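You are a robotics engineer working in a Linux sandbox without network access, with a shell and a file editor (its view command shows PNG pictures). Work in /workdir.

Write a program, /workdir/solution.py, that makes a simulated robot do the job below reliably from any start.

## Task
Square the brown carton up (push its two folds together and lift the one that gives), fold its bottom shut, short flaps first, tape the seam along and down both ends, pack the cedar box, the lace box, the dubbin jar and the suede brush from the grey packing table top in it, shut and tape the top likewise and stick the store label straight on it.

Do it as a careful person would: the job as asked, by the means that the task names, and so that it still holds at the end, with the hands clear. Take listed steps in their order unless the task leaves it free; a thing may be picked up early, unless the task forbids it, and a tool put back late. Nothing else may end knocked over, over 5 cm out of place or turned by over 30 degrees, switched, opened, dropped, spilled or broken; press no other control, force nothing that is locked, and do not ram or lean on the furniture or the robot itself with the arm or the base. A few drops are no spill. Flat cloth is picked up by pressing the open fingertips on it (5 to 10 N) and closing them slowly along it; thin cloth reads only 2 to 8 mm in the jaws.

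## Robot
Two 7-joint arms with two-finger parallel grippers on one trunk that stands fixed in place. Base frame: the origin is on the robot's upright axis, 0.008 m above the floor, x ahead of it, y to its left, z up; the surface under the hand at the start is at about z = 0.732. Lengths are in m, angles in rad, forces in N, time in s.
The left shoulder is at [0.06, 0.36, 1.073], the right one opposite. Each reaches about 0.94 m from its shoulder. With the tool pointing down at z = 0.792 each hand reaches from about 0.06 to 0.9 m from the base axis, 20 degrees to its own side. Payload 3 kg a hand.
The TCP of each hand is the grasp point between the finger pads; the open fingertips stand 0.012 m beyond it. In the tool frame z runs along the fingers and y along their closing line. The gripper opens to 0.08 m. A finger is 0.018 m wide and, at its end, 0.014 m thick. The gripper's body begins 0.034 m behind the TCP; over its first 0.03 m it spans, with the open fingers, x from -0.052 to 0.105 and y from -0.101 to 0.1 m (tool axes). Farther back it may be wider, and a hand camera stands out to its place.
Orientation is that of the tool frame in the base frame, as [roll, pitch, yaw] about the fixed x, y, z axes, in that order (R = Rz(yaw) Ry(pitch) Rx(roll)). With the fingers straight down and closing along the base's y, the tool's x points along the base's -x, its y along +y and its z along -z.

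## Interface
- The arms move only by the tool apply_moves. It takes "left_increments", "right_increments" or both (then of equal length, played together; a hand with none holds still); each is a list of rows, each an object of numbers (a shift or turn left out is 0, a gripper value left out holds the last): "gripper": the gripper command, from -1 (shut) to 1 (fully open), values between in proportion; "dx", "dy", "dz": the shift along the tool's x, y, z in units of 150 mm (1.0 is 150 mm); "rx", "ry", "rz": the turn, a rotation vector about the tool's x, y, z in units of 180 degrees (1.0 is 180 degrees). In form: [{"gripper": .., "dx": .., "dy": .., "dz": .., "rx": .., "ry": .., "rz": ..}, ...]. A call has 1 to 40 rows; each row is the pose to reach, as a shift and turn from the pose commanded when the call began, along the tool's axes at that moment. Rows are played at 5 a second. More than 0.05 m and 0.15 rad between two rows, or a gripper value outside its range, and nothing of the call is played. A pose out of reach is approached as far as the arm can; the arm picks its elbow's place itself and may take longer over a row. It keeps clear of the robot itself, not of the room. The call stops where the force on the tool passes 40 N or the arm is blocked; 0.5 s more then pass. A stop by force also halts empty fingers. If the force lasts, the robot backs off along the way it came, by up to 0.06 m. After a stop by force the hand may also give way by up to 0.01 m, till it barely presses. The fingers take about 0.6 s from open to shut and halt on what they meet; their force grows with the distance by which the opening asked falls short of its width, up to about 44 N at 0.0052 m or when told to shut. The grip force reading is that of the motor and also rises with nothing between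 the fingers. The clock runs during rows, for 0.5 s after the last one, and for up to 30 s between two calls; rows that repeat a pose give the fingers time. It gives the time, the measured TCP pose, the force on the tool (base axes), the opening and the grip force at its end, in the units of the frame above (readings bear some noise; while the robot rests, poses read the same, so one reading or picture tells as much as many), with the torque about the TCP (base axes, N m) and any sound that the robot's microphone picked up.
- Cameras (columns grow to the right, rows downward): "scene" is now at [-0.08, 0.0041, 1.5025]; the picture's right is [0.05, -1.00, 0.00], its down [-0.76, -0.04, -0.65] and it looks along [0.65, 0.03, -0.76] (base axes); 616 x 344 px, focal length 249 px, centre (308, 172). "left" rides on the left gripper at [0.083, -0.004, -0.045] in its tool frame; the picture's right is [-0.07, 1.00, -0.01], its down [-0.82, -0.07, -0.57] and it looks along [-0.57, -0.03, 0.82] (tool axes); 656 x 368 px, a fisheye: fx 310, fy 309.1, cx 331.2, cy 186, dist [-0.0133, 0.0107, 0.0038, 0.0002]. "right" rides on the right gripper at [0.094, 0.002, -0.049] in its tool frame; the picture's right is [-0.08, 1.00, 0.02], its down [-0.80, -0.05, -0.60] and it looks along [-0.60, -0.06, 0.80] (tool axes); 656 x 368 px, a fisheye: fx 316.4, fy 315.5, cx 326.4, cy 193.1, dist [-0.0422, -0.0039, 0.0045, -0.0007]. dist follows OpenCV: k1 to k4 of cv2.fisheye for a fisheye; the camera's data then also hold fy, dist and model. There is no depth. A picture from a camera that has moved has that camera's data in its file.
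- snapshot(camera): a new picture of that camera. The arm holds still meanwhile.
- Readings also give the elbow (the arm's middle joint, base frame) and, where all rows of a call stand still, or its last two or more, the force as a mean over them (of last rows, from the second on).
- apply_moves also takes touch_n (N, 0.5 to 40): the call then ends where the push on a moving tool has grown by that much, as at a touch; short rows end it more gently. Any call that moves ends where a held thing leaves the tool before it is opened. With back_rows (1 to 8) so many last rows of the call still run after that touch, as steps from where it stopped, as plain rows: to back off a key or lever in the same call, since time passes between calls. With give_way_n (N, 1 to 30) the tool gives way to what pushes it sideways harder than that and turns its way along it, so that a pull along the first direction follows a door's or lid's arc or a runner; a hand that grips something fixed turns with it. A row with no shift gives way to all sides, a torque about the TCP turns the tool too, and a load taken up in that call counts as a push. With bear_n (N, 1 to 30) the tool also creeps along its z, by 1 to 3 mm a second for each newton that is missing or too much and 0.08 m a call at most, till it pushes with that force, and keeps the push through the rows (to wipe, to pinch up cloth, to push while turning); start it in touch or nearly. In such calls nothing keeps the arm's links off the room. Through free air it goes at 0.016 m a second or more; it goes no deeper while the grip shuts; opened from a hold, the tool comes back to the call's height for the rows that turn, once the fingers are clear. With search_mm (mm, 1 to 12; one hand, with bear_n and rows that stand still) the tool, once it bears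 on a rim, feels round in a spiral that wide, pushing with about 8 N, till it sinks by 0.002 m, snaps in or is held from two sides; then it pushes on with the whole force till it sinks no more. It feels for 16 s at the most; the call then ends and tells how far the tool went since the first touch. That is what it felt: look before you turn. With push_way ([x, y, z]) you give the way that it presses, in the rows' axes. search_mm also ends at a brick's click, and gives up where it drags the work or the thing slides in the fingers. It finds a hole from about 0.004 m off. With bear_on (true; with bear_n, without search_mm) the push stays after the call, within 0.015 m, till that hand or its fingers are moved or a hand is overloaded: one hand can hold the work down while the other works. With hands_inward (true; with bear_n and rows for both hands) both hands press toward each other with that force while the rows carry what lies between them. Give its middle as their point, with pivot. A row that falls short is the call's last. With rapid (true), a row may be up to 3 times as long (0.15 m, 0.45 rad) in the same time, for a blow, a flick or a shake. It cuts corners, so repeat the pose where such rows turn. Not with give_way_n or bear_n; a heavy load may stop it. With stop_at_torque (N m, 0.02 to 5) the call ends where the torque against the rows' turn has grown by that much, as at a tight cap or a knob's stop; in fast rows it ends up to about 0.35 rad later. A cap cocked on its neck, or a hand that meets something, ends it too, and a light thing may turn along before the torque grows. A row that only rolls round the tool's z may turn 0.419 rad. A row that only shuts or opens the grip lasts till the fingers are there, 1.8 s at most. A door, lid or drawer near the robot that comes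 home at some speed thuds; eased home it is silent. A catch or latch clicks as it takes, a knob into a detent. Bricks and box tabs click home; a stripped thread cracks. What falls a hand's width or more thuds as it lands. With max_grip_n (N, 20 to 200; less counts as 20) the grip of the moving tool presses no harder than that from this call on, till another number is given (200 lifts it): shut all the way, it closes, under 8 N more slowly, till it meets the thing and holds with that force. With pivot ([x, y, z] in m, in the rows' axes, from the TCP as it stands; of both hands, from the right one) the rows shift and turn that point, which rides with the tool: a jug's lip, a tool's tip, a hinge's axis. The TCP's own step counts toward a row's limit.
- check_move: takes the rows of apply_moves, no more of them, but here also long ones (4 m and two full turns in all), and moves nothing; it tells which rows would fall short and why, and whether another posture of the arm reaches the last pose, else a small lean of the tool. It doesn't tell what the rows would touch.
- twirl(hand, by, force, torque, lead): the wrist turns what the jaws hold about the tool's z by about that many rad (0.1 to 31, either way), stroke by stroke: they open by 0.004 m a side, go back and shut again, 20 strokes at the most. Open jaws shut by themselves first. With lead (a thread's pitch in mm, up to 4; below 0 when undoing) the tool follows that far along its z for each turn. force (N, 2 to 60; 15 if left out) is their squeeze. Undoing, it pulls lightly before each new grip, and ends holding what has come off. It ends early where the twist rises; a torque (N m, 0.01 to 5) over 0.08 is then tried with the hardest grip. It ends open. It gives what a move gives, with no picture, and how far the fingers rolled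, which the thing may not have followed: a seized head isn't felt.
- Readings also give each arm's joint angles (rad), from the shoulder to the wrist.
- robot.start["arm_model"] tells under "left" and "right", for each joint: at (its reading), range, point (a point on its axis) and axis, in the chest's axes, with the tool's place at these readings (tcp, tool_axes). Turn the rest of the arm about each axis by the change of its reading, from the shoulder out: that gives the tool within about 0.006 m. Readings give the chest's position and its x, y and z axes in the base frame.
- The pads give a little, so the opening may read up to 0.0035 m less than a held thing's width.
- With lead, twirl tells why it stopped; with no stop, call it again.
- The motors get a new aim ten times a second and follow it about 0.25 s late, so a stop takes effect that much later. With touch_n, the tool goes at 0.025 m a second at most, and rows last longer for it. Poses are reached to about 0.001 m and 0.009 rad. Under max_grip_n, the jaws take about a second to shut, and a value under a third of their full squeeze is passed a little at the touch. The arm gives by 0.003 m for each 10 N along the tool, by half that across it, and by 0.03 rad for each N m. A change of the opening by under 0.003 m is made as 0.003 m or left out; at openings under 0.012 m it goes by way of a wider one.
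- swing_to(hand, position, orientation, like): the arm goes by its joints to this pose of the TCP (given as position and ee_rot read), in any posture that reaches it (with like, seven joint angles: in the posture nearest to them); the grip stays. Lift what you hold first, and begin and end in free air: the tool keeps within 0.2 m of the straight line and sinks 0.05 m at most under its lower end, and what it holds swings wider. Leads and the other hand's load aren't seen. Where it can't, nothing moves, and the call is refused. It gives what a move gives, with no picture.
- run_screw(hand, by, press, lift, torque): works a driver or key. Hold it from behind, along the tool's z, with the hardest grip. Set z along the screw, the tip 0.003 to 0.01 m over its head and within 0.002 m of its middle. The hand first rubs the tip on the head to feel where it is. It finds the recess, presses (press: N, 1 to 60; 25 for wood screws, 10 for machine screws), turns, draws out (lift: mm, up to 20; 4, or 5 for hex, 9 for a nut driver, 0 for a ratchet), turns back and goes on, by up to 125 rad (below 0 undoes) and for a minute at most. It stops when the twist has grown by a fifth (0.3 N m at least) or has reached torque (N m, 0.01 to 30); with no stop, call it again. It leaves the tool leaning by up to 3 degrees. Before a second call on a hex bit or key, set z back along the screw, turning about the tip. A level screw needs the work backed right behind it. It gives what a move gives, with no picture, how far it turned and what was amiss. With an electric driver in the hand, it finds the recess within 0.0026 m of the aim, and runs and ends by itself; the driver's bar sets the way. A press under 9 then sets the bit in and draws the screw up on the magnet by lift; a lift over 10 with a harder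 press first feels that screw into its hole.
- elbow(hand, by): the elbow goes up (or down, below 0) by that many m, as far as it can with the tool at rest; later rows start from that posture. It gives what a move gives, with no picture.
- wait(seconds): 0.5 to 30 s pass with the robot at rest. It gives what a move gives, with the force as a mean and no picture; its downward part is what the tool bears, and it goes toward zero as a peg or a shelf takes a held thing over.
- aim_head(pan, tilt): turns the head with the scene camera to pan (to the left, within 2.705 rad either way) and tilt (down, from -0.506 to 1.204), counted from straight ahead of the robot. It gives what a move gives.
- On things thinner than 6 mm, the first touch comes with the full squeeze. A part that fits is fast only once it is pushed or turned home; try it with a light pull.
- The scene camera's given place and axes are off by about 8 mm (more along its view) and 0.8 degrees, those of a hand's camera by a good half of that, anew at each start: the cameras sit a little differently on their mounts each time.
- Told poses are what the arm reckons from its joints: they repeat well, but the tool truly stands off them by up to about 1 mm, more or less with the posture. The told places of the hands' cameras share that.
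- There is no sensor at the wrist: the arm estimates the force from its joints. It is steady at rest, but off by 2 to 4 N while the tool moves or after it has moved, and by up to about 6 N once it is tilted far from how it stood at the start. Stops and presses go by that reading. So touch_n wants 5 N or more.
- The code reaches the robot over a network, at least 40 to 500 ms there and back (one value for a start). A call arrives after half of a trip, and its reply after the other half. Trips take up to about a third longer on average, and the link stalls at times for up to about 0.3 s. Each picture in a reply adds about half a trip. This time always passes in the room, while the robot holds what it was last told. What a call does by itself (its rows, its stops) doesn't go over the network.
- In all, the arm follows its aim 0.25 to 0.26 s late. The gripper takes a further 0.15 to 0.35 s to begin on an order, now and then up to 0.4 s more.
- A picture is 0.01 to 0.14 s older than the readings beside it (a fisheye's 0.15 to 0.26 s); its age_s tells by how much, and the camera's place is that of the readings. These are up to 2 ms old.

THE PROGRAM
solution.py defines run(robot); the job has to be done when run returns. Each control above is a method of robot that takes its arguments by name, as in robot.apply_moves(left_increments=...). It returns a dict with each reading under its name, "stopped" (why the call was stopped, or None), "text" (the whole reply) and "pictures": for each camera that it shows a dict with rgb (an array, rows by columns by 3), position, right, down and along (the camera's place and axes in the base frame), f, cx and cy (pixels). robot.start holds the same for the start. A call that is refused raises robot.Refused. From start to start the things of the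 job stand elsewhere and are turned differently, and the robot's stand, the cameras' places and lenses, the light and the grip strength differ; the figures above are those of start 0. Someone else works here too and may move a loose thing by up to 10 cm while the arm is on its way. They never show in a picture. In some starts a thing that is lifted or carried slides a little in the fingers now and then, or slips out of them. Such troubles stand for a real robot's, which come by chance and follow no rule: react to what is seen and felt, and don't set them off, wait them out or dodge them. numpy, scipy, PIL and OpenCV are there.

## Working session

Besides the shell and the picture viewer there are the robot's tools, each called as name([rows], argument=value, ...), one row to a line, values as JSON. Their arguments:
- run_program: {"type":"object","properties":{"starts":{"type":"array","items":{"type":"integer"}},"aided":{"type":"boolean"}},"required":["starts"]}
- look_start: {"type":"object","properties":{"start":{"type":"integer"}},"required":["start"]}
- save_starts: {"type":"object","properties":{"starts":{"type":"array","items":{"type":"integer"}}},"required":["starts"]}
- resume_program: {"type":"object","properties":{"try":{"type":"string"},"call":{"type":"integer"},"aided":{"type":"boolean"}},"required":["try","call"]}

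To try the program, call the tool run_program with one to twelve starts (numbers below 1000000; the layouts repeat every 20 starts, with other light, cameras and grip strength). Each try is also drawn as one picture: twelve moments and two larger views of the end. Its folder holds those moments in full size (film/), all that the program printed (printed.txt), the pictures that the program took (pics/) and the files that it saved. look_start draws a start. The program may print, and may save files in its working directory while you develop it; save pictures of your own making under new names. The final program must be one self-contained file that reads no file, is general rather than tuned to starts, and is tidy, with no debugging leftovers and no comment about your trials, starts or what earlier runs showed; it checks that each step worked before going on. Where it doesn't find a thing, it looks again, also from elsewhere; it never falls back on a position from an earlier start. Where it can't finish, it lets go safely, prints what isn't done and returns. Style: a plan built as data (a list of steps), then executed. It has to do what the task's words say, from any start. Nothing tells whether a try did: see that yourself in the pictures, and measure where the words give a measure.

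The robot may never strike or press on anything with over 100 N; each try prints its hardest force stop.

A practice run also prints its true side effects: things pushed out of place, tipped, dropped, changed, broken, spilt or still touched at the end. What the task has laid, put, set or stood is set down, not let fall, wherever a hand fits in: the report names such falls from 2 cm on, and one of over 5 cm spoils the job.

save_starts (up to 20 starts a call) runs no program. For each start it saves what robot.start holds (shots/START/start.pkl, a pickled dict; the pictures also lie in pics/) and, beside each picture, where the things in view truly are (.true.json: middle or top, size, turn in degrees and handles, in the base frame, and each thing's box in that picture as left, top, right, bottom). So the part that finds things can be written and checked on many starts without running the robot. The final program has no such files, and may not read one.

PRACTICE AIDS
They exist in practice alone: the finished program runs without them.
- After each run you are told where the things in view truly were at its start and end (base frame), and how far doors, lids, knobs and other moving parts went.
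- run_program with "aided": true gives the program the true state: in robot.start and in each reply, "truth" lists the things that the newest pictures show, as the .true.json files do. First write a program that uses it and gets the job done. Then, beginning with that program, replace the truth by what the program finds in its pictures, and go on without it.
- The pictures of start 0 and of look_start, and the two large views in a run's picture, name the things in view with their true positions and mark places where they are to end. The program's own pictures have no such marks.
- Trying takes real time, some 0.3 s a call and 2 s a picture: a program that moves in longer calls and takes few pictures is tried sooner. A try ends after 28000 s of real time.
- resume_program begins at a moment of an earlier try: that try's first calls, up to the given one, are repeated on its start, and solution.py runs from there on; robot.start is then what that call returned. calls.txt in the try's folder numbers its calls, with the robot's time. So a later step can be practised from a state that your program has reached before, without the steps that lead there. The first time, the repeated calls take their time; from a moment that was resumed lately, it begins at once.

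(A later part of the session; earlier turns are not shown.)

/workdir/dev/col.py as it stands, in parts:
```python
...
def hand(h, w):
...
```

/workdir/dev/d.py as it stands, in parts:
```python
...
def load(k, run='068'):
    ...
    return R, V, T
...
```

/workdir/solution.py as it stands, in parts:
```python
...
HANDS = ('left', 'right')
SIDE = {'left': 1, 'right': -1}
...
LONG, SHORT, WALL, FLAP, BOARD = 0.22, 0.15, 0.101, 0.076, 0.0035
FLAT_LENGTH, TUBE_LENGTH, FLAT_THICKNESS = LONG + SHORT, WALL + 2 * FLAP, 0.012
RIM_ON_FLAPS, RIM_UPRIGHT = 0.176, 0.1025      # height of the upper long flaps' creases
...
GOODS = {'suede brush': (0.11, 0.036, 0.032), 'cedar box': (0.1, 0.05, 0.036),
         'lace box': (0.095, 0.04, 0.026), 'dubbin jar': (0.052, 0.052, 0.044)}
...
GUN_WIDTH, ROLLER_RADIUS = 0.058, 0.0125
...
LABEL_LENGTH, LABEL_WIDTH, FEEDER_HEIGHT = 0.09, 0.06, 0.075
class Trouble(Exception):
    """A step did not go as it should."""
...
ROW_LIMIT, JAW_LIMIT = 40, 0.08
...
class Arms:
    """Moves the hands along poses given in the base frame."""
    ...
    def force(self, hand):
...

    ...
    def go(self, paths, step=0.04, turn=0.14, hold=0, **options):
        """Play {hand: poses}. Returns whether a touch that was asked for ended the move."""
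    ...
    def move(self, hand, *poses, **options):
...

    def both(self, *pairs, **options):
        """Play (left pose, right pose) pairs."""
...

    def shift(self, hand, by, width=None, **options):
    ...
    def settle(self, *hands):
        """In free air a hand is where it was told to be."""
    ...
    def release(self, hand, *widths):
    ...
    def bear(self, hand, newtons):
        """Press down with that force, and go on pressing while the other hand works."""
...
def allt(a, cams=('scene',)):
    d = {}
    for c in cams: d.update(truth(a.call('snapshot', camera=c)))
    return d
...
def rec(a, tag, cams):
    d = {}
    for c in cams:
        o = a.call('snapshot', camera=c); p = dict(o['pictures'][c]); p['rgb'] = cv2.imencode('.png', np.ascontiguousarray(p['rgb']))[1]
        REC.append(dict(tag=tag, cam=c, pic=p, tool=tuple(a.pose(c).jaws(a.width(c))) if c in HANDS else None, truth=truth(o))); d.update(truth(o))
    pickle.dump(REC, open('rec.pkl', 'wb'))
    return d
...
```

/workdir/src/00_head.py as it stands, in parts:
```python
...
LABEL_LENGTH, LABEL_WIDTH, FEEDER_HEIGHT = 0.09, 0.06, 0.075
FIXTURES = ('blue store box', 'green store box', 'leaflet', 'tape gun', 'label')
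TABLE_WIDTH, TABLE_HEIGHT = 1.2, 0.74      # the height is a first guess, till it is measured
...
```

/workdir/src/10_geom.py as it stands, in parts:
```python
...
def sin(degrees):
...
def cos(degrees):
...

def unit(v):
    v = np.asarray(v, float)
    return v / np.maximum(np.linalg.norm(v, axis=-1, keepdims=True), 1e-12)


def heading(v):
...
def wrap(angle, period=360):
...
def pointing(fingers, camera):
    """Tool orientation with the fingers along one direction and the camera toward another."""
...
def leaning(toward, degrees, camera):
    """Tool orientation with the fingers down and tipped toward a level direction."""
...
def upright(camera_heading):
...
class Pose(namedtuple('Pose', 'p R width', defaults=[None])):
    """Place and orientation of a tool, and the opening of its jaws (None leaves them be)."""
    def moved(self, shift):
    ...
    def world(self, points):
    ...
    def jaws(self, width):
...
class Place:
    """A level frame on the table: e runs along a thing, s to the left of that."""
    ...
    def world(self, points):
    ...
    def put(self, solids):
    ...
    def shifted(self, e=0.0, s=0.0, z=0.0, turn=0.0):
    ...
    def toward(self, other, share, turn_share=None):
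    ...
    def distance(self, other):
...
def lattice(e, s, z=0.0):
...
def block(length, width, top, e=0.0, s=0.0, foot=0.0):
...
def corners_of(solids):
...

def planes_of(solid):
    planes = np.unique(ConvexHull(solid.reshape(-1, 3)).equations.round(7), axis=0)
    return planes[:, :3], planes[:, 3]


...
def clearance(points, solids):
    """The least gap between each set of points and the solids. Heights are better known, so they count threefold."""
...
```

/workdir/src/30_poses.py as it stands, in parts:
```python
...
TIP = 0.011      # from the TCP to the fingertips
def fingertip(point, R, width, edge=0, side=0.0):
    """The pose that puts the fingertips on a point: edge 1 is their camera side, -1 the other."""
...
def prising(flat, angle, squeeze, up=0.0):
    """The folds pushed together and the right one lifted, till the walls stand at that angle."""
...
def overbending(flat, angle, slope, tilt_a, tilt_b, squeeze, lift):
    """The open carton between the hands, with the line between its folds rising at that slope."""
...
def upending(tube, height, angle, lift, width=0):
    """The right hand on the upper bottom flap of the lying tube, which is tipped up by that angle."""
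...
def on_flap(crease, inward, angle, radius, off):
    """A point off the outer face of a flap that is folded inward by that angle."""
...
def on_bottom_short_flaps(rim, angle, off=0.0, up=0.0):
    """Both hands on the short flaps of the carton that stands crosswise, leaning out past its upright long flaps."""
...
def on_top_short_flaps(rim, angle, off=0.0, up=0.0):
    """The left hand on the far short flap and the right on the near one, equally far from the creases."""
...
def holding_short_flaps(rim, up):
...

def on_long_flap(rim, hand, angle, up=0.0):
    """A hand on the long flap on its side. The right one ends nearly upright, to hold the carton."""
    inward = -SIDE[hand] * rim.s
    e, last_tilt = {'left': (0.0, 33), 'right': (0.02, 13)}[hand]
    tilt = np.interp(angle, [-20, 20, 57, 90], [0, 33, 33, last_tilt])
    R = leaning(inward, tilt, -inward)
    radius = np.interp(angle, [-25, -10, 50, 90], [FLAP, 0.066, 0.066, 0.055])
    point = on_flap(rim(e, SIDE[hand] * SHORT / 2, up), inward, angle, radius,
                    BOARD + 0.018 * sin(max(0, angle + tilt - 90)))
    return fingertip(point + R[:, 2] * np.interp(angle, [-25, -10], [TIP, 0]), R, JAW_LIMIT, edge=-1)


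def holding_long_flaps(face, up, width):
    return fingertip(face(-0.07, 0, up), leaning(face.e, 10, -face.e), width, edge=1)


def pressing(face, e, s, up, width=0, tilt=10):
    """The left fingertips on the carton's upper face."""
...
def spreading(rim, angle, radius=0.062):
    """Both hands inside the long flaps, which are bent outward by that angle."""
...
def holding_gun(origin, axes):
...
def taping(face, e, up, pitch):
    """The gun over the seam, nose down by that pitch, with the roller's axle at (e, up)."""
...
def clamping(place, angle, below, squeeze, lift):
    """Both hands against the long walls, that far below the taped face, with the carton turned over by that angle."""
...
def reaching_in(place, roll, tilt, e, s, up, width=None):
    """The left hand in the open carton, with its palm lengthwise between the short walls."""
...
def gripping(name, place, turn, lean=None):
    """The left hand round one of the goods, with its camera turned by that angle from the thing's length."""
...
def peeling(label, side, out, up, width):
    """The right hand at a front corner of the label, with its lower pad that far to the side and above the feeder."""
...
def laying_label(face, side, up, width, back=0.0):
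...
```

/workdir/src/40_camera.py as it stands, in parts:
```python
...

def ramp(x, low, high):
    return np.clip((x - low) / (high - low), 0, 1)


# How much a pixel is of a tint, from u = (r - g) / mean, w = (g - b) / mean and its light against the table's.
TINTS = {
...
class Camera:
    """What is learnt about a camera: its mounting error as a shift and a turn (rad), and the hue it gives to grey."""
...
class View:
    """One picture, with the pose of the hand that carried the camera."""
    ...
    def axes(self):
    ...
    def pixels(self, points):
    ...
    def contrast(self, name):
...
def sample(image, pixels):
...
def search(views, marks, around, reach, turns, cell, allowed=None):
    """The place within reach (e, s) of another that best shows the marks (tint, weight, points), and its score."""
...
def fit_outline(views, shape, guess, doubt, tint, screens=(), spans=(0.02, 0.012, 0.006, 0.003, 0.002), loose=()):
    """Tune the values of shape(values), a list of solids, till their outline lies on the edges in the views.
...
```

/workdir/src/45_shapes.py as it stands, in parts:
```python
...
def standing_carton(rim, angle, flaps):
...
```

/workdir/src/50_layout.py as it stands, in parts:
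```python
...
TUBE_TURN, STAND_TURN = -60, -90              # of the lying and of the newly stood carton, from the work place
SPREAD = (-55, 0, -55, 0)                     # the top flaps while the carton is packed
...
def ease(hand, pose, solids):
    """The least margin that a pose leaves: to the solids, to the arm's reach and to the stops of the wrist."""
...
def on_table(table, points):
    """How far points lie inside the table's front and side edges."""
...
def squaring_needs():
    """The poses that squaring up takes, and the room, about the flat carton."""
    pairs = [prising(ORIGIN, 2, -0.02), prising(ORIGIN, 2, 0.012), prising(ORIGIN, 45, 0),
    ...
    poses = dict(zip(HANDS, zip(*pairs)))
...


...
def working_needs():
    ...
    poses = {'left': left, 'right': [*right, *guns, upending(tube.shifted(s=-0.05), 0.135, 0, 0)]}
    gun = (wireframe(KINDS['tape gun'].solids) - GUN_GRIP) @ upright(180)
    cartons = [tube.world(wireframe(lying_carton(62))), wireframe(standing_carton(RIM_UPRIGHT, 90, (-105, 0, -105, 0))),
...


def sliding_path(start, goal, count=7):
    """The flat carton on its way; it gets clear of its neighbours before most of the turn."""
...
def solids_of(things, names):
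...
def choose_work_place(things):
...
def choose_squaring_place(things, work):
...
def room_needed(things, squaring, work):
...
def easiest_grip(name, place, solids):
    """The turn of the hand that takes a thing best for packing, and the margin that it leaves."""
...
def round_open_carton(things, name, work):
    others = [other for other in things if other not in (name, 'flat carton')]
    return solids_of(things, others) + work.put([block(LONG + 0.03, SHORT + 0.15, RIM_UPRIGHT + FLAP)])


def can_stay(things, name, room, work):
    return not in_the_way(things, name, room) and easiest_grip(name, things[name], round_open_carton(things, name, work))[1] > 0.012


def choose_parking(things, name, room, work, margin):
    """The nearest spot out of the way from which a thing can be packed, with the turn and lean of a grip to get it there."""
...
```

View /tmp/a.png

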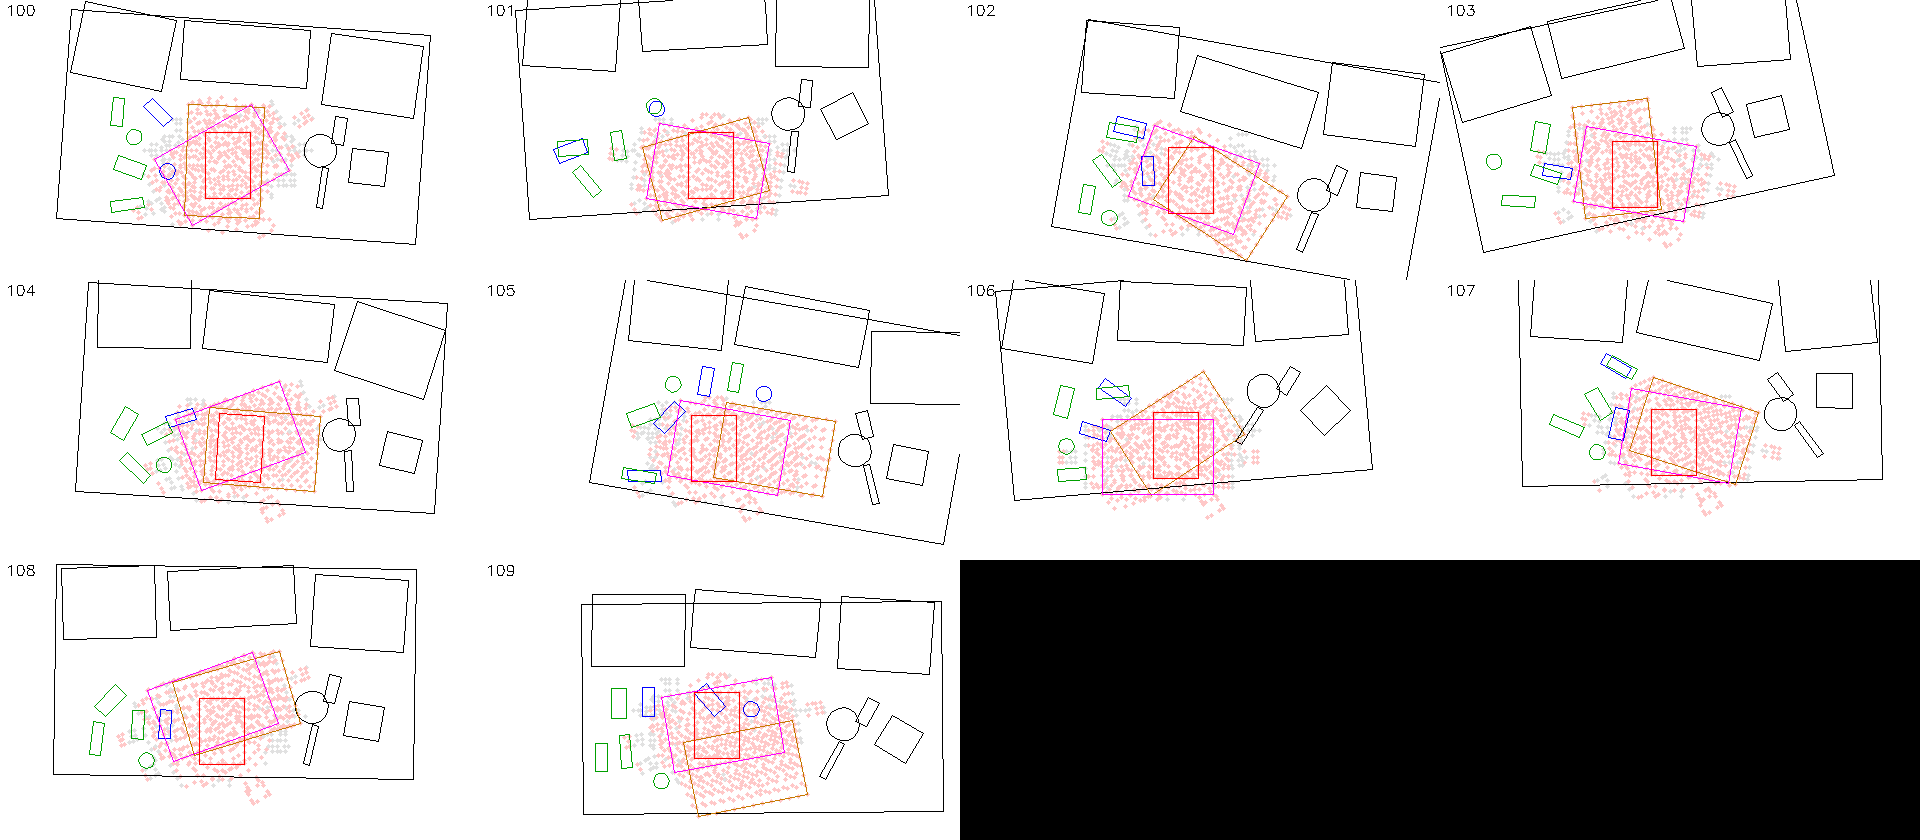

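```bash
cd /workdir && python3 - <<'EOF'
s=open('src/10_geom.py').read()
s=s.replace('''def planes_of(solid):
    planes = np.unique(ConvexHull(solid.reshape(-1, 3)).equations.round(7), axis=0)
    return planes[:, :3], planes[:, 3]
''','''@functools.lru_cache(1000)
def hull(coordinates):
    planes = np.unique(ConvexHull(np.reshape(coordinates, (-1, 3))).equations.round(7), axis=0)
    return planes[:, :3], planes[:, 3]


def planes_of(solid):
    return hull(tuple(solid.flat))
''')
open('src/10_geom.py','w').write(s)
s=open('src/50_layout.py').read()
s=s.replace("""    others = [other for other in things if other not in (name, 'flat carton')]
    return solids_of(things, others)""","""    \"\"\"What stands on the table when a thing's turn to be packed has come.\"\"\"
    order = list(GOODS)
    return solids_of(things, [*FIXTURES, *order[order.index(name) + 1:]])""").replace("work))[1] > 0.012","work))[1] > 0.007")
open('src/50_layout.py','w').write(s)
s=open('src/30_poses.py').read()
a=s.index("def on_long_flap"); b=s.index("def holding_long_flaps")
s=s[:a]+'''def on_long_flap(rim, hand, angle, up=0.0, by_edge=False):
    """A hand on the long flap on its side. The right one ends nearly upright, to hold the carton.

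    An empty carton would slide from a plain push, so there the sloping fingertips press on the flap's edge.
    """
    inward = -SIDE[hand] * rim.s
    e, last_tilt = {'left': (0.0, 33), 'right': (0.03, 13)}[hand]
    tilt = np.interp(angle, [-25, 0, 57, 90] if by_edge else [-20, 20, 57, 90], [33 * by_edge, 33, 33, last_tilt])
    R = leaning(inward, tilt, -inward)
    off = BOARD + 0.018 * sin(max(0, angle + tilt - 90))
    if by_edge:
        radius, off = np.interp(angle, [0, 12, 35, 55, 90], [0.083, 0.079, 0.077, 0.072, 0.06]), off * ramp(angle, 0, 40)
    else:
        radius = np.interp(angle, [-25, -10, 50, 90], [FLAP, 0.066, 0.066, 0.055])
    point = on_flap(rim(e, SIDE[hand] * SHORT / 2, up), inward, angle, radius, off)
    return fingertip(point + R[:, 2] * TIP * ramp(angle, -10, -25), R, JAW_LIMIT, edge=-1)


'''+s[b:]
open('src/30_poses.py','w').write(s)
s=open('src/40_camera.py').read()
r='''def ramp(x, low, high):
    return np.clip((x - low) / (high - low), 0, 1)


'''
s=s.replace(r,''); open('src/40_camera.py','w').write(s)
s=open('src/10_geom.py').read(); s=s.replace("def unit(v)",r+"def unit(v)"); open('src/10_geom.py','w').write(s)
EOF
cat > src/55_bench.py <<'EOF'
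# ---------------------------------------------------------------- the robot at the table

Carton = namedtuple('Carton', 'place angle flaps rim face')


def lookout(hand, forward=0.0, inward=0.0):
    return Pose(np.array([0.38 + forward, (0.47 - inward) * SIDE[hand], 1.15]), upright(180), JAW_LIMIT)


def watching(hand, place):
    """A hand above and beside a place, with its camera turned on it."""
    return Pose(place(z=0.31) + 0.24 * SIDE[hand] * Y, pointing(-Z, SIDE[hand] * Y), JAW_LIMIT)


class Bench:
    """The robot, and what it knows about the things on the table."""

    def __init__(self, robot):
        self.arms = Arms(robot)
        self.cameras = {'left': Camera((0.003, 0.005)), 'right': Camera((0.003, 0.005)), 'scene': Camera((0.006, 0.01))}
        self.things = {}
        self.carton = self.work = self.squaring = None

    def look(self, *names):
        views = []
        for name in names or self.cameras:
            picture = self.arms.call('snapshot', camera=name)['pictures'][name]
            tool = self.arms.pose(name).jaws(self.arms.width(name)) if name in HANDS else None
            views.append(View(self.cameras[name], picture, tool))
        return views

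    def watch(self, place, hands=HANDS):
        self.arms.go({hand: [watching(hand, place)] for hand in hands}, hold=1)
        return self.look(*hands, 'scene')

    def overviews(self, hands=HANDS):
        """Views of the whole table, from one standpoint after another."""
        for forward, inward in ((0, 0), (0.2, 0.1), (0.12, 0.27)):
            self.arms.go({hand: [lookout(hand, forward, inward)] for hand in hands}, hold=1)
            yield self.look(*hands, 'scene')

    def rise(self, *hands):
        """Take hands straight up, clear of all that is on the table."""
        height = self.things['table'].origin[2] + 0.29 if 'table' in self.things else 1.04
        low = {hand: height - self.arms.aim[hand].p[2] for hand in hands if self.arms.aim[hand].p[2] < height}
        if low:
            self.arms.go({hand: [self.arms.aim[hand].moved(up * Z)] for hand, up in low.items()})
            self.arms.settle(*low)

    def find(self, name, views, near=None):
        """Look for a thing near a place or on the whole table, and note where it is."""
        table = self.things['table']
        others = solids_of(self.things, [other for other in self.things if other != name and other not in GOODS])
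        if self.carton:
            others += self.carton.place.put([block(LONG, SHORT, RIM_UPRIGHT)])

        def allowed(points):
            return (on_table(table, points) > 0) & (clearance(points[..., None, :] + 0.004 * Z, others) > 0.005)

        around, reach = (near, (0.13, 0.13)) if near else (table.shifted(0.28), (0.28, TABLE_WIDTH / 2))
        place = find(name, views, around, reach, allowed)
        if place:
            self.things[name] = place
        return place

    def seek(self, name, hands):
        """Look for a thing all over the table."""
        self.rise(*hands)
        if not any(self.find(name, views) for views in self.overviews(hands)):
            raise Trouble(f'the {name} is nowhere to be seen')

    def hover(self, hand, name, viewpoint):
        """Bring a hand over a thing, to viewpoint(place), and find the thing from there."""
        for _ in range(4):
            expected = self.things[name]
            pose = viewpoint(expected)
            self.rise(hand)
            self.arms.move(hand, pose.moved((expected.origin[2] + 0.27 - pose.p[2]) * Z), pose, hold=1)
            place = self.find(name, self.look(hand), near=expected)
            if place is None:
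                self.seek(name, [hand])
            elif place.distance(expected) < 0.02 and abs(wrap(place.yaw - expected.yaw)) < 15:
                return place
        raise Trouble(f'the {name} does not stay where it is seen')

    def see_flat_carton(self):
        last = self.things['flat carton']
        for views in itertools.chain([self.watch(last)], self.overviews()):
            place = find('flat carton', views, last, (0.2, 0.2))
            if place:
                self.things['flat carton'] = place
                return place
        raise Trouble('the flat carton is nowhere to be seen')

    def fit_carton(self, shape, guess, doubt, hands):
        """The place of the carton and the values for which shape(*values) looks like it."""
        last, points = self.carton.place, corners_of(shape(*guess)[::3])
        points = points + 0.012 * unit(points.mean(0) - points)
        marks = [('tan', 1, point[None]) for point in points[::4]]
        for views in itertools.chain([self.watch(last, hands)], self.overviews(hands)):
            for reach in (0, 0.15):
                place = search(views, marks, last, (reach, reach), range(-40, 41, 5), 0.01)[0] if reach else last
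                fit = fit_outline(views, lambda v: Place([v[0], v[1], last.origin[2]], v[2]).put(shape(*v[3:])),
                                  [*place.origin[:2], place.yaw, *guess], [0.02, 0.02, 8, *doubt], 'tan')
                self.fit = fit  # DEV
                if fit.agreement > 0.55:
                    return Place([*fit.values[:2], last.origin[2]], fit.values[2]), fit.values[3:]
        raise Trouble('the carton does not look as it should')

    def see_tube(self):
        place, (angle,) = self.fit_carton(lying_carton, [self.carton.angle], [10], HANDS)
        self.carton = self.carton._replace(place=place, angle=angle)
        return self.carton

    def see_carton(self, rim, flaps, angle=90, hands=HANDS):
        """Measure the standing carton, given the height of its rim and about how its upper flaps stand."""
        place, (angle, *flaps) = self.fit_carton(lambda angle, *flaps: standing_carton(rim, angle, flaps), [angle, *flaps],
                                                 [2 if angle == 90 else 8, *(1 if flap == 90 else 10 for flap in flaps)], hands)
        self.carton = Carton(place, angle, np.array(flaps), place.shifted(z=rim), place.shifted(z=rim + BOARD))
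        return self.carton


def expect(condition, complaint):
    if not condition:
        raise Trouble(complaint)


EOF
cat > src/60_steps.py <<'EOF'
# ---------------------------------------------------------------- the steps

def calibrate(bench, views, flat, height_doubt, spans):
    """Fit the flat carton's place and the cameras' errors to each other."""
    fit = fit_outline(views, lambda v: Place(v[:3], v[3]).put(KINDS['flat carton'].solids), flat.values,
                      [0.03, 0.03, height_doubt, 5], 'tan', spans=spans, loose=list(bench.cameras.values()))
    expect(fit.agreement > 0.6, 'the views of the flat carton do not agree')
    return Place(fit.values[:3], fit.values[3])


def slot_depth(views, flat):
    """How clearly the slots between the upper flaps show where they would be, away from the fold that gives."""
    across = flat.world(lattice(np.arange(-0.047, -0.022, 0.002), [-0.11, -0.095, -0.08, 0.08, 0.095, 0.11], FLAT_THICKNESS))
    return sum(np.ptp(sample(view.contrast('white'), view.pixels(across)).mean(1)) for view in views)


def survey(bench):
    arms = bench.arms
    for wide in bench.overviews():
        flat = find('flat carton', wide, Place((0.6, 0, TABLE_HEIGHT), -90), (0.32, 0.5))
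        if flat:
            break
    expect(flat, 'the flat carton is nowhere to be seen')
    facing, close = Place(flat.origin, heading(flat.origin)), []
    arms.both([Pose(facing(-0.04, 0.17 * side, 0.3), leaning(-side * facing.s, 5, side * facing.s)) for side in (1, -1)], hold=1)
    close += bench.look(*HANDS)
    arms.both([Pose(facing(-0.1, 0.135 * side, 0.27), pointing(-Z, -facing.e)) for side in (1, -1)], hold=1)
    close += bench.look(*HANDS)
    flat = calibrate(bench, wide + close, flat, 0.015, (0.03, 0.02, 0.012, 0.006, 0.003))
    flat = max(flat, flat.shifted(turn=180), key=lambda place: slot_depth(close, place))

    feeling = fingertip(flat(z=FLAT_THICKNESS), pointing(-Z, -facing.e), 0)
    arms.both((feeling.moved(0.12 * Z), watching('right', flat)))
    arms.move('left', feeling.moved(0.012 * Z), step=0.02)
    expect(arms.move('left', feeling.moved(-0.012 * Z), step=0.002, touch_n=6), 'the carton is not felt where it is seen')
    arms.bear('left', 8)
    height = arms.pose('left').p[2] - TIP - FLAT_THICKNESS - 0.002
    bench.rise('left')
    flat = calibrate(bench, wide + close, Place([*flat.origin[:2], height], flat.yaw), 0.0001, (0.006, 0.003, 0.002))

    table = find('table', wide, Place((0.4, 0, height), 0), (0.25, 0.4))
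    expect(table, "the table's edges are not seen")
    bench.things = {'table': table, 'flat carton': flat}
    for name, e, s in (('blue store box', 0.6, 0.4), ('green store box', 0.6, -0.4), ('leaflet', 0.47, 0)):
        place = find(name, wide, table.shifted(e, s), (0.2, 0.25))
        expect(place, f'the {name} is not seen')
        bench.things[name] = place
    for name in ('tape gun', 'label', *GOODS):
        if not bench.find(name, wide + close):
            bench.seek(name, HANDS)


def take(bench, name, grip):
    """Pick one of the goods up with the left hand; grip(place) tells the turn and lean of the hand."""
    arms = bench.arms
    place = bench.hover('left', name, lambda place: gripping(name, place, *grip(place)).moved(0.12 * Z).jaws(JAW_LIMIT))
    pose = gripping(name, place, *grip(place))
    arms.move('left', pose.moved(0.045 * Z))
    expect(not arms.move('left', pose, step=0.005, touch_n=12), f'the fingers do not get round the {name}')
    width = GOODS[name].size[1]
    arms.grip('left', width - 0.012, force=20)
    expect(arms.width('left') < width + 0.004, f'the {name} lies askew in the fingers')


def make_room(bench):
    arms, things = bench.arms, bench.things
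    bench.work = choose_work_place(things)
    bench.squaring = choose_squaring_place(things, bench.work)
    room = room_needed(things, bench.squaring, bench.work)
    arms.move('right', lookout('right'))
    for _ in range(2 * len(GOODS)):
        names = [name for name in GOODS if not can_stay(things, name, room, bench.work)]
        moves = ((name, choose_parking(things, name, room, bench.work, margin)) for margin in (0.012, 0.003) for name in names)
        name, parking = next((move for move in moves if move[1]), (None, None))
        if parking is None:
            break
        spot, grip = parking
        take(bench, name, lambda place: grip)
        pose = gripping(name, spot, *grip)
        arms.move('left', arms.aim['left'].moved(0.065 * Z), pose.moved(0.065 * Z).jaws(0), pose.moved(0.012 * Z).jaws(0), step=0.025)
        arms.move('left', pose.moved(0.001 * Z).jaws(0), step=0.003, touch_n=8)
        arms.release('left', pose.width)
        bench.rise('left')
        things[name] = spot


def slide_carton(bench):
    """Two fingertips press on the flat carton and slide it to where there is room at both folds."""
    arms, goal = bench.arms, bench.squaring
    for _ in range(7):
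        flat = bench.see_flat_carton()
        if flat.distance(goal) < 0.008 and abs(wrap(flat.yaw - goal.yaw)) < 3:
            return
        path = [place for place in sliding_path(flat, goal, 13) if abs(wrap(place.yaw - flat.yaw)) < 62]
        middle = flat.toward(path[-1], 0.5)
        turn = heading(middle.origin) / 2 - middle.yaw

        def on_sheet(place, up):
            line = place.shifted(turn=turn)
            return [fingertip(line(0, 0.1 * side, FLAT_THICKNESS + up), pointing(-Z, side * line.s), 0) for side in (1, -1)]

        arms.both(on_sheet(flat, 0.12), on_sheet(flat, 0.012))
        arms.both(on_sheet(flat, 0.001), step=0.003)
        arms.both(*[on_sheet(place, 0.001) for place in path[:1] * 6 + path], step=0.012, turn=0.05, hold=1, bear_n=8)
        bench.rise(*HANDS)
    raise Trouble('the flat carton does not slide into place')


def square_up(bench):
    """Push the folds together, lift the one that gives, and bend the creases past square so that the carton stays open."""
    arms, flat = bench.arms, bench.see_flat_carton()
    arms.both(prising(flat, 2, -0.03, 0.12), prising(flat, 2, -0.02, 0.03))
    arms.both(prising(flat, 2, -0.016, 0.005), step=0.005)
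    arms.both(prising(flat, 2, -0.013), prising(flat, 2, 0.012), step=0.002, hold=1)
    arms.both(prising(flat, 5, 0.016), prising(flat, 10, 0.02), step=0.004, hold=2)
    arms.both(*[prising(flat, *stage) for stage in ((20, 0.012), (30, 0.008), (45, 0.005))],
              *[overbending(flat, *stage) for stage in OVERBENDING], step=0.008)
    tube = bench.work.shifted(turn=TUBE_TURN)
    end = tube.shifted(0.04)
    arms.both(*[overbending(flat.toward(end, share), 105, 0, 30, 12, 0, 0.05) for share in np.linspace(0, 1, 10)],
              step=0.012, turn=0.07)
    arms.both(*[overbending(end, *stage) for stage in EASING], step=0.008)
    arms.both(overbending(end, 62, 25, 15, 10, -0.035, 0.006), step=0.015)
    arms.both([arms.aim[hand].moved(0.02 * Z - 0.015 * SIDE[hand] * end.e) for hand in HANDS])
    bench.rise(*HANDS)
    bench.carton = Carton(tube, 62, None, None, None)
    expect(bench.see_tube().angle > 45, 'the carton does not stay open')
    del bench.things['flat carton']


# Angle between the walls, slope between the folds, lean of each hand, squeeze and lift.
OVERBENDING = ((55, 12, 12, 12, 0.003, 0.004), (70, 5, 20, 12, 0.002, 0.006), (90, 0, 25, 12, 0.001, 0.008),
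               (105, 0, 30, 12, 0, 0.008), (120, 0, 35, 12, 0, 0.008), (130, 0, 42, 12, 0, 0.008), (120, 0, 35, 12, 0, 0.02))
EASING = ((105, 0, 30, 10, 0, 0.008), (90, 10, 22, 10, 0, 0.004), (80, 18, 18, 10, 0, 0.003), (70, 23, 15, 10, 0, 0.003),
          (62, 25, 15, 10, -0.004, 0.003))


def stand_on_top(bench):
    """Stand the open carton up by one of its bottom flaps."""
    arms, carton = bench.arms, bench.see_tube()
    tube, height = carton.place, SHORT * sin(carton.angle) + BOARD
    pinch = upending(tube, height, 0, 0, width=0.04)
    arms.move('right', upending(tube, height, 45, 0.1, width=0.04).moved(-0.08 * tube.s),
              pinch.moved(0.07 * Z - 0.06 * tube.s), pinch.moved(-0.045 * tube.s))
    arms.move('right', pinch, step=0.012)
    arms.grip('right', 0.001)
    stand = bench.work.shifted(turn=STAND_TURN)
    arms.move('right', *[upending(tube.toward(stand, angle / 90), height, angle, 0.012) for angle in range(0, 91, 10)], step=0.015)
    arms.move('right', upending(stand, height, 90, 0), step=0.003, hold=1)
    arms.release('right', 0.04)
    arms.shift('right', 0.07 * Z)
    bench.carton = carton._replace(place=stand)
    bench.see_carton(RIM_ON_FLAPS, (0, 0, 0, 0), angle=77)


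def crease_bottom_short_flaps(bench):
    arms, rim = bench.arms, bench.see_carton(RIM_ON_FLAPS, bench.carton.flaps, bench.carton.angle).rim
    arms.both(on_bottom_short_flaps(rim, 0, 0.04, 0.08), on_bottom_short_flaps(rim, 0, 0.015))
    arms.both(*[on_bottom_short_flaps(rim, angle) for angle in (*range(0, 120, 15), 119, 119, *range(105, 29, -15))], step=0.01)
    arms.both(on_bottom_short_flaps(rim, 0, 0.02), on_bottom_short_flaps(rim, 0, 0.04, 0.08))
    flaps = bench.see_carton(RIM_ON_FLAPS, (0, 63, 0, 63), angle=87).flaps
    expect(min(flaps[1::2]) > 50, 'a short flap springs back too far')


def turn_lengthwise(bench):
    """Carry the standing carton to the work place by a long flap."""
    arms, carton = bench.arms, bench.carton

    def pinch(place, up, width):
        return Pose(place(0, -(SHORT + BOARD) / 2, RIM_ON_FLAPS + FLAP - 0.02 + up), pointing(-Z, place.e), width)

    arms.move('right', pinch(carton.place, 0.08, 0.04), pinch(carton.place, 0.04, 0.04))
    arms.move('right', pinch(carton.place, 0, 0.04), step=0.012)
    arms.grip('right', 0.001)
    arms.move('right', *[pinch(carton.place.toward(bench.work, share), 0.015, 0) for share in np.linspace(0, 1, 8)], step=0.015, turn=0.1)
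    arms.move('right', pinch(bench.work, 0, 0), step=0.003, hold=1)
    arms.release('right', 0.03)
    arms.shift('right', 0.07 * Z)
    bench.carton = carton._replace(place=bench.work)
    carton = bench.see_carton(RIM_ON_FLAPS, carton.flaps)
    expect(carton.place.distance(bench.work) < 0.02, 'the carton is not at the work place')


def crease_top_short_flaps(bench):
    arms, carton = bench.arms, bench.see_carton(RIM_UPRIGHT, bench.carton.flaps)
    rim = carton.rim
    arms.both(on_top_short_flaps(rim, 0, 0.02, 0.1), on_top_short_flaps(rim, 0, 0.018))
    arms.both(*[on_top_short_flaps(rim, angle) for angle in (0, 10, 20, *range(30, 120, 15), 119, 119, 90, 65, 45)], step=0.01)
    arms.both(on_top_short_flaps(rim, 45, up=0.1))
    flaps = bench.see_carton(RIM_UPRIGHT, (carton.flaps[0], 60, carton.flaps[2], 60)).flaps
    expect(min(flaps[1::2]) > 50, 'a short flap springs back too far')


def fold_long_flaps(bench, height):
    """The left hand keeps the short flaps down till the first long flap is over them, then folds the second."""
    arms, rim, empty = bench.arms, bench.carton.rim, height == RIM_ON_FLAPS
    angles = [-10, 0, 12, 24, 36, 48] if empty else [-80, -60, -45, -30, -15, 0, 15, 30, 48]

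    def on_flap_at(hand, angle, up=0.0):
        return on_long_flap(rim, hand, angle, up, by_edge=empty)

    arms.both((holding_short_flaps(rim, 0.12), on_flap_at('right', angles[0], 0.06 if empty else 0.14)),
              (holding_short_flaps(rim, 0.06), on_flap_at('right', angles[0], 0.015 if empty else 0.03)))
    arms.move('left', holding_short_flaps(rim, 0), step=0.01, hold=1)
    arms.move('right', *[on_flap_at('right', angle) for angle in angles[1:]], step=0.008, hold=1)
    arms.move('left', holding_short_flaps(rim, 0.13), step=0.02)
    arms.move('right', *[on_flap_at('right', angle) for angle in (57, 68, 79, 90)], on_flap_at('right', 90, -0.003), step=0.008, hold=1)
    arms.bear('right', 14)
    arms.move('left', on_flap_at('left', angles[0], 0.05 if empty else 0.12), on_flap_at('left', angles[0], 0.015 if empty else 0.03))
    arms.move('left', *[on_flap_at('left', angle) for angle in (*angles[1:], 60, 75, 90)], on_flap_at('left', 90, -0.004), step=0.01, hold=3)
    arms.both(*[[on_flap_at(hand, angle) for hand in HANDS] for angle in (75, 60, 45, 30, 15)], step=0.012)
    arms.both([on_flap_at(hand, 0, 0.03) for hand in HANDS])
    arms.settle(*HANDS)
    flaps = bench.see_carton(height, HALF_SHUT).flaps
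    expect(min(flaps[::2]) > 25, 'a long flap springs back too far')


HALF_SHUT = (44, 90, 44, 90)


def fetch_gun(bench):
    arms = bench.arms
    place = bench.hover('right', 'tape gun', lambda place: holding_gun(place.origin, place.axes.T).moved(0.2 * Z).jaws(JAW_LIMIT))
    pose = holding_gun(place.origin, place.axes.T).jaws(0.05)
    arms.move('right', pose.moved(0.1 * Z), pose.moved(0.035 * Z))
    expect(not arms.move('right', pose, step=0.005, touch_n=12), "the fingers do not get round the gun's handle")
    arms.grip('right', 0.015)
    bench.rise('right')


def return_gun(bench):
    arms, place = bench.arms, bench.things['tape gun']
    pose = holding_gun(place.origin, place.axes.T)
    arms.move('right', pose.moved(0.25 * Z), pose.moved(0.015 * Z))
    arms.move('right', pose, step=0.002, touch_n=10)
    arms.release('right', 0.05)
    bench.rise('right')


def tape_seam(bench, height):
    """Roll the tape up the far end, along the seam and down the near end, while the left hand holds the flaps shut."""
    arms = bench.arms
    fetch_gun(bench)
    face = bench.see_carton(height, HALF_SHUT, hands=['left']).face
    r, end = ROLLER_RADIUS, LONG / 2 + BOARD

    def roll(*stages, **options):
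        arms.move('right', *[taping(face, *stage) for stage in stages], **options)

    arms.move('left', holding_long_flaps(face, 0.1, JAW_LIMIT), holding_long_flaps(face, 0.06, JAW_LIMIT))
    arms.move('left', *[holding_long_flaps(face, up, width) for up, width in ((0.02, 0.08), (0.014, 0.065), (0.01, 0.05), (0.006, 0.035))], step=0.008)
    arms.move('left', holding_long_flaps(face, -0.003, 0.035), step=0.003)
    arms.bear('left', 14)
    arms.move('right', taping(face, end + r + 0.02, 0.04, 88).moved(-0.2 * face.s))
    roll((end + r + 0.02, 0.02, 88), (end + r + 0.014, -0.055, 88), step=0.03)
    roll((end + r - 0.009, -0.055, 88), step=0.004, hold=2)
    roll((end + r - 0.009, -0.004, 88), *[(end - 0.007 + (r - 0.002) * cos(a), r * sin(a) - 0.002, 88) for a in (22, 45, 67, 90)], step=0.007, hold=1)
    roll((0.02, r - 0.003, 88), step=0.01, hold=1)
    arms.shift('left', 0.03 * Z, step=0.01)
    arms.shift('left', 0.2 * face.s + 0.05 * Z)
    arms.settle('left')
    roll((-0.02, r - 0.004, 70), (-0.06, r - 0.006, 52), (0.004 - end, r - 0.007, 40), step=0.012, hold=1)
    arms.move('left', pressing(face, 0.05, 0.2, 0.06, 0.06), pressing(face, 0.05, 0, 0.025, 0.06))
    arms.move('left', pressing(face, 0.05, 0, 0, 0.06), step=0.005)
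    arms.bear('left', 14)
    roll((-end - 0.008, r - 0.007, 40), (-end - r - 0.006, -0.002, 38), (-end - r - 0.006, -0.005, 35), step=0.005, hold=1)
    roll((0.006 - end - r, -0.005, 35), step=0.003, hold=1)
    roll((0.006 - end - r, -0.05, 35), step=0.008, hold=1)
    roll((-end - r - 0.02, -0.05, 35), (-end - r - 0.02, 0.05, 45), step=0.015)
    arms.shift('left', 0.04 * Z, step=0.015)
    arms.settle('left')
    arms.move('left', watching('left', bench.carton.place))
    arms.move('right', taping(face, 0, 0.08, 45).moved(-0.2 * face.s))
    return_gun(bench)
    bench.see_carton(height, (90, 90, 90, 90))


def turn_over(bench):
    """Turn the carton end over end between both hands, a quarter turn at a time."""
    arms, place, squeeze = bench.arms, bench.carton.place, 0.0055
    arms.both(clamping(place, 0, 0.025, -0.04, 0.12))
    for start, below, lifts in ((0, 0.025, (0, 0.003)), (90, 0.088, (0.002, 0))):
        arms.both(clamping(place, start, below, -0.015, lifts[0]), step=0.03)
        arms.both(clamping(place, start, below, squeeze, lifts[0]), step=0.003, hold=1)
        path = [clamping(place.toward(bench.work, turn / 90), start + turn, below, squeeze, 0.015) for turn in range(0, 91, 10)]
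        arms.both(*path, step=0.02, turn=0.1, hold=1)
        place = bench.work
        arms.both(clamping(place, start + 90, below, squeeze, lifts[1]), step=0.003, hold=1)
        arms.both(clamping(place, start + 90, below, -0.015, lifts[1]), step=0.005)
    arms.both(clamping(place, 180, 0.088, -0.025, 0.02), clamping(place, 180, 0.088, -0.08, 0.18))
    bench.carton = bench.carton._replace(place=place)
    bench.see_carton(RIM_UPRIGHT, (0, 0, 0, 0))


def spread_long_flaps(bench):
    arms, rim = bench.arms, bench.carton.rim
    arms.both(spreading(rim, 0, 0.16), spreading(rim, 0, 0.1))
    arms.both(*[spreading(rim, angle) for angle in (*range(0, 106, 15), *range(105, 29, -15))], step=0.012)
    bench.rise(*HANDS)
    expect(max(bench.see_carton(RIM_UPRIGHT, SPREAD).flaps[::2]) < -40, 'a long flap does not stay out of the way')


def pack(bench, name):
    arms, (roll, tilt, e, s, up), width = bench.arms, GOODS[name].stow, GOODS[name].size[1]
    solids = round_open_carton(bench.things, name, bench.carton.place)
    take(bench, name, lambda place: easiest_grip(name, place, solids)[:1])
    bench.rise('left')
    place = bench.see_carton(RIM_UPRIGHT, bench.carton.flaps, hands=['right']).place

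    def inside(share, above):
        return reaching_in(place, roll * share, tilt, e * share, s, up + above)

    arms.move('left', inside(0, 0.25 - up), inside(0, 0.16 - up))
    arms.move('left', inside(0, 0.015), step=0.012)
    arms.move('left', *[inside(share, 0.015 * (1 - share ** 2)) for share in (0.25, 0.5, 0.75, 1)], step=0.005, turn=0.06, hold=1)
    arms.release('left', width + 0.004, width + 0.008, width + 0.014)
    arms.move('left', inside(1, 0.025), inside(0.66, 0.03), inside(0.33, 0.03), inside(0, 0.03), step=0.01, turn=0.08)
    arms.move('left', inside(0, 0.22 - up), step=0.02)


def stick_label(bench):
    arms, things = bench.arms, bench.things
    face = bench.carton.face
    label = bench.hover('right', 'label', lambda place: Pose(place(0.02, 0, 0.2), pointing(-Z, place.e), JAW_LIMIT))
    solids = solids_of(things, [name for name in FIXTURES if name != 'label']) + bench.carton.place.put([block(LONG, SHORT, RIM_UPRIGHT)])
    side = max((1, -1), key=lambda side: min(ease('right', peeling(label, side, 0.06, -0.003, 0.02), solids), 0.01))
    arms.move('right', peeling(label, side, 0.06, 0.1, 0.02), peeling(label, side, 0.06, 0.02, 0.02))
    arms.move('right', *[peeling(label, side, out, up, 0.02) for out, up in ((0.06, 0.003), (0.045, -0.003), (0.03, -0.003))], step=0.004)
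    arms.move('right', *[peeling(label, side, np.sqrt(LABEL_WIDTH ** 2 - up ** 2) - LABEL_WIDTH / 2, up, width)
                         for up, width in ((0.008, 0.02), (0.016, 0.02), (0.028, 0.014), (0.028, 0.014), (0.028, 0.014), (0.033, 0))], step=0.003, hold=4)
    arms.move('right', peeling(label, side, 0.02, 0.07, 0), step=0.006)
    arms.move('right', peeling(label, side, 0.02, 0.14, 0), step=0.015)
    arms.move('right', laying_label(face, side, 0.11, 0, 0.1), laying_label(face, side, 0.05, 0), step=0.03, turn=0.12, hold=1)
    bench.look('left', 'right')
    arms.move('right', laying_label(face, side, 0.018, 0), step=0.004)
    arms.move('left', pressing(face, 0.03 * side, 0.1, 0.1), pressing(face, 0.03 * side, -0.036, 0.025))
    arms.move('left', pressing(face, 0.03 * side, -0.036, -0.003), step=0.004, hold=2)
    arms.move('right', laying_label(face, side, 0.018, 0.014), hold=3)
    arms.move('right', laying_label(face, side, 0.018, 0.014, 0.03), step=0.004)
    arms.move('right', laying_label(face, side, 0.08, 0.014, 0.1))
    arms.move('left', pressing(face, 0.03 * side, -0.036, 0.02),
              *[pressing(face, e * side, -0.036, up) for e in (0, -0.03) for up in (0.02, -0.003, -0.003, -0.003, 0.02)], step=0.005)
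    bench.rise(*HANDS)
    bench.watch(bench.carton.place)


def withdraw(bench):
    bench.rise(*HANDS)
    bench.arms.both([lookout(hand) for hand in HANDS])


EOF
cat > src/70_plan.py <<'EOF'
# ---------------------------------------------------------------- the plan

Step = namedtuple('Step', 'what do arguments', defaults=[()])
PLAN = [
    Step('find the things', survey),
    Step('make room on the table', make_room),
    Step('slide the flat carton clear', slide_carton),
    Step('square the carton up', square_up),
    Step('stand it bottom up', stand_on_top),
    Step('fold the short bottom flaps', crease_bottom_short_flaps),
    Step('turn the seam toward the robot', turn_lengthwise),
    Step('fold the long bottom flaps', fold_long_flaps, [RIM_ON_FLAPS]),
    Step('tape the bottom', tape_seam, [RIM_ON_FLAPS]),
    Step('turn the carton over', turn_over),
    Step('bend the long top flaps out', spread_long_flaps),
    *(Step(f'pack the {name}', pack, [name]) for name in GOODS),
    Step('fold the short top flaps', crease_top_short_flaps),
    Step('fold the long top flaps', fold_long_flaps, [RIM_UPRIGHT]),
    Step('tape the top', tape_seam, [RIM_UPRIGHT]),
    Step('stick the label on', stick_label),
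    Step('take the hands away', withdraw),
]


def run(robot):
    bench = Bench(robot)
    for step in PLAN:
        step.do(bench, *step.arguments)
EOF
cat > dev/ov.py <<'EOF'


# ---- dev overlay
import pickle, base64, traceback, time
np.set_printoptions(precision=3, suppress=True, linewidth=200)
REC, TRUE, STATES, LOG = [], {}, {}, []
def truth(o):
    t = o.get('truth', [])
    if isinstance(t, dict): t = t.get('things', t)
    return {x['name']: x for x in t}
def log(*a): LOG.append(' '.join(map(str, a)))
class Dev: calls = CALLS0; step = -1
_call, _look, _fit, _find = Arms.call, Bench.look, Bench.fit_carton, Bench.find
def call(self, control, **kw):
    o = _call(self, control, **kw); Dev.calls += 1
    if control != 'snapshot':
        fr = [f for f in traceback.extract_stack() if f.name in STEPNAMES]
        log(f"  #{Dev.calls} t{o['time_s']:.0f} L{fr[-1].lineno if fr else 0}", *[f"{h[0]}{'*' if h + '_increments' in kw else ''} {self.pose(h).p} F{self.force(h).round().astype(int)} w{self.width(h) * 1000:.1f}" for h in HANDS], (o['stopped'] or '')[:150], *[l[:160] for l in o['text'].split('\n') if 'heard' in l or 'out of reach' in l])
    return o
def look(self, *names):
    V = []
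    for c in names or self.cameras:
        V += _look(self, c); o = self.arms.readings; p = dict(o['pictures'][c]); p['rgb'] = cv2.imencode('.png', np.ascontiguousarray(p['rgb']))[1]; t = truth(o)
        REC.append(dict(tag=Dev.step, call=Dev.calls, cam=c, pic=p, tool=V[-1].tool and tuple(V[-1].tool), truth=t)); TRUE.update({k: {**v, 'call': Dev.calls} for k, v in t.items()})
    return V
def true_carton():
    d = {k[13:]: v for k, v in TRUE.items() if k.startswith('brown carton') and v['call'] > Dev.calls - 3}; s = ''
    for a, b in (('left wall', 'right wall'), ('', 'back wall')):
        if a in d and b in d: s = f"{(np.array(d[a]['centre']) + d[b]['centre']) / 2}"
    if '' in d: s += f" front {d['']['centre']} yaw {d['']['yaw']} tilt {d['']['tilt']}"
    return s + ' ' + ' '.join(f"{''.join(w[0] for w in k.split())}={v['now']:.0f}" for k, v in sorted(d.items()) if abs(v.get('now', 0)) > 1.5)
def fit_carton(self, *a):
    try: return _fit(self, *a)
    finally: log(f'CARTON seen {self.fit.values[:2]} {self.fit.values[2:].round(1)} agr {self.fit.agreement:.2f} | true', true_carton())
def find_(self, name, views, near=None):
    p = _find(self, name, views, near); t = TRUE.get({'tape gun': 'red tape gun', 'label': 'store label'}.get(name, name))
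    log('FIND', name, *(['none'] if p is None else [p.values[[0, 1, 3]], np.round(p.info, 2), t and ((p.origin - t['centre'])[:2] * 1000).round()])); return p
Arms.call, Bench.look, Bench.fit_carton, Bench.find = call, look, fit_carton, find_
def enc(x):
    if isinstance(x, Place): return ('P', x.values.tolist())
    if isinstance(x, Camera): return ('K', {k: enc(v) for k, v in vars(x).items()})
    if isinstance(x, Carton): return ('C', [enc(v) for v in x])
    if isinstance(x, dict): return ('D', {k: enc(v) for k, v in x.items()})
    if isinstance(x, np.ndarray): return ('A', x.tolist())
    return ('V', x)
def dec(x):
    k, v = x
    if k == 'K': c = Camera((0, 0)); vars(c).update({a: dec(b) for a, b in v.items()}); return c
    return {'P': lambda: Place(v[:3], v[3]), 'C': lambda: Carton(*map(dec, v)), 'D': lambda: {a: dec(b) for a, b in v.items()}, 'A': lambda: np.array(v), 'V': lambda: v}[k]()
_init, _run = Bench.__init__, run
def init(self, robot):
    _init(self, robot); Dev.bench = self
    if STATE: vars(self).update(dec(pickle.loads(base64.b64decode(STATE))))
Bench.__init__ = init
def snapshot_state(bench): return (Dev.calls, enc({k: v for k, v in vars(bench).items() if k not in ('arms', 'fit', 'views')}))
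def wrapped(i, step):
    def do(bench, *a):
        Dev.step = i; STATES.setdefault(i, snapshot_state(bench)); log(f'STEP {i} {step.what} @{Dev.calls}')
        try: r = step.do(bench, *a)
        except Exception as x: log('FAIL', repr(x)[:200], [f.lineno for f in traceback.extract_tb(x.__traceback__)]); print('step', i, step.what, LOG[-1]); raise
        STATES[i + 1] = snapshot_state(bench); return r
    return step._replace(do=do)
PLAN = [wrapped(i, s) for i, s in enumerate(PLAN)][FIRST:LAST]
def run(robot):
    try: _run(robot)
    except Exception as x:
        if not isinstance(x, Trouble): print(traceback.format_exc()[-700:])
        Dev.bench.look()
    finally:
        STATES['end'] = snapshot_state(Dev.bench)
        pickle.dump(REC, open('rec.pkl', 'wb')); pickle.dump(STATES, open('states.pkl', 'wb')); open('log.txt', 'w').write('\n'.join(LOG) + '\n')
EOF
cat > build.py <<'EOF'
"""build.py [run first] [last] : dev build (optionally resuming at step `first` of a run);  build.py final"""
import sys, glob, re, pickle, base64
src = ''.join(open(f).read() for f in sorted(glob.glob('/workdir/src/*.py'))); a = sys.argv[1:]
if a == ['final']:
    src = ''.join(l for l in src.splitlines(True) if '# DEV' not in l)
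else:
    calls, state, first = 0, None, 0
    if a and not a[0].isdigit():
        first = int(a[1]); calls, st = pickle.load(open(glob.glob(f'/workdir/runs/{a[0]}/states.pkl')[0], 'rb'))[first]; state = base64.b64encode(pickle.dumps(st)).decode(); print('resume', a[0], 'call', calls); a = a[2:]
    names = re.findall(r'^def (\w+)', open('/workdir/src/60_steps.py').read(), re.M)
    src += f'\nCALLS0, STATE, FIRST, LAST, STEPNAMES = {calls}, {state!r}, {first}, {int(a[0]) if a else 99}, {names}\n' + open('/workdir/dev/ov.py').read()
compile(src, 's', 'exec'); open('/workdir/solution.py', 'w').write(src)
EOF
python3 build.py; python3 -m pyflakes solution.py 2>&1 | head
```

```text
python3.13: No module named pyflakes
```

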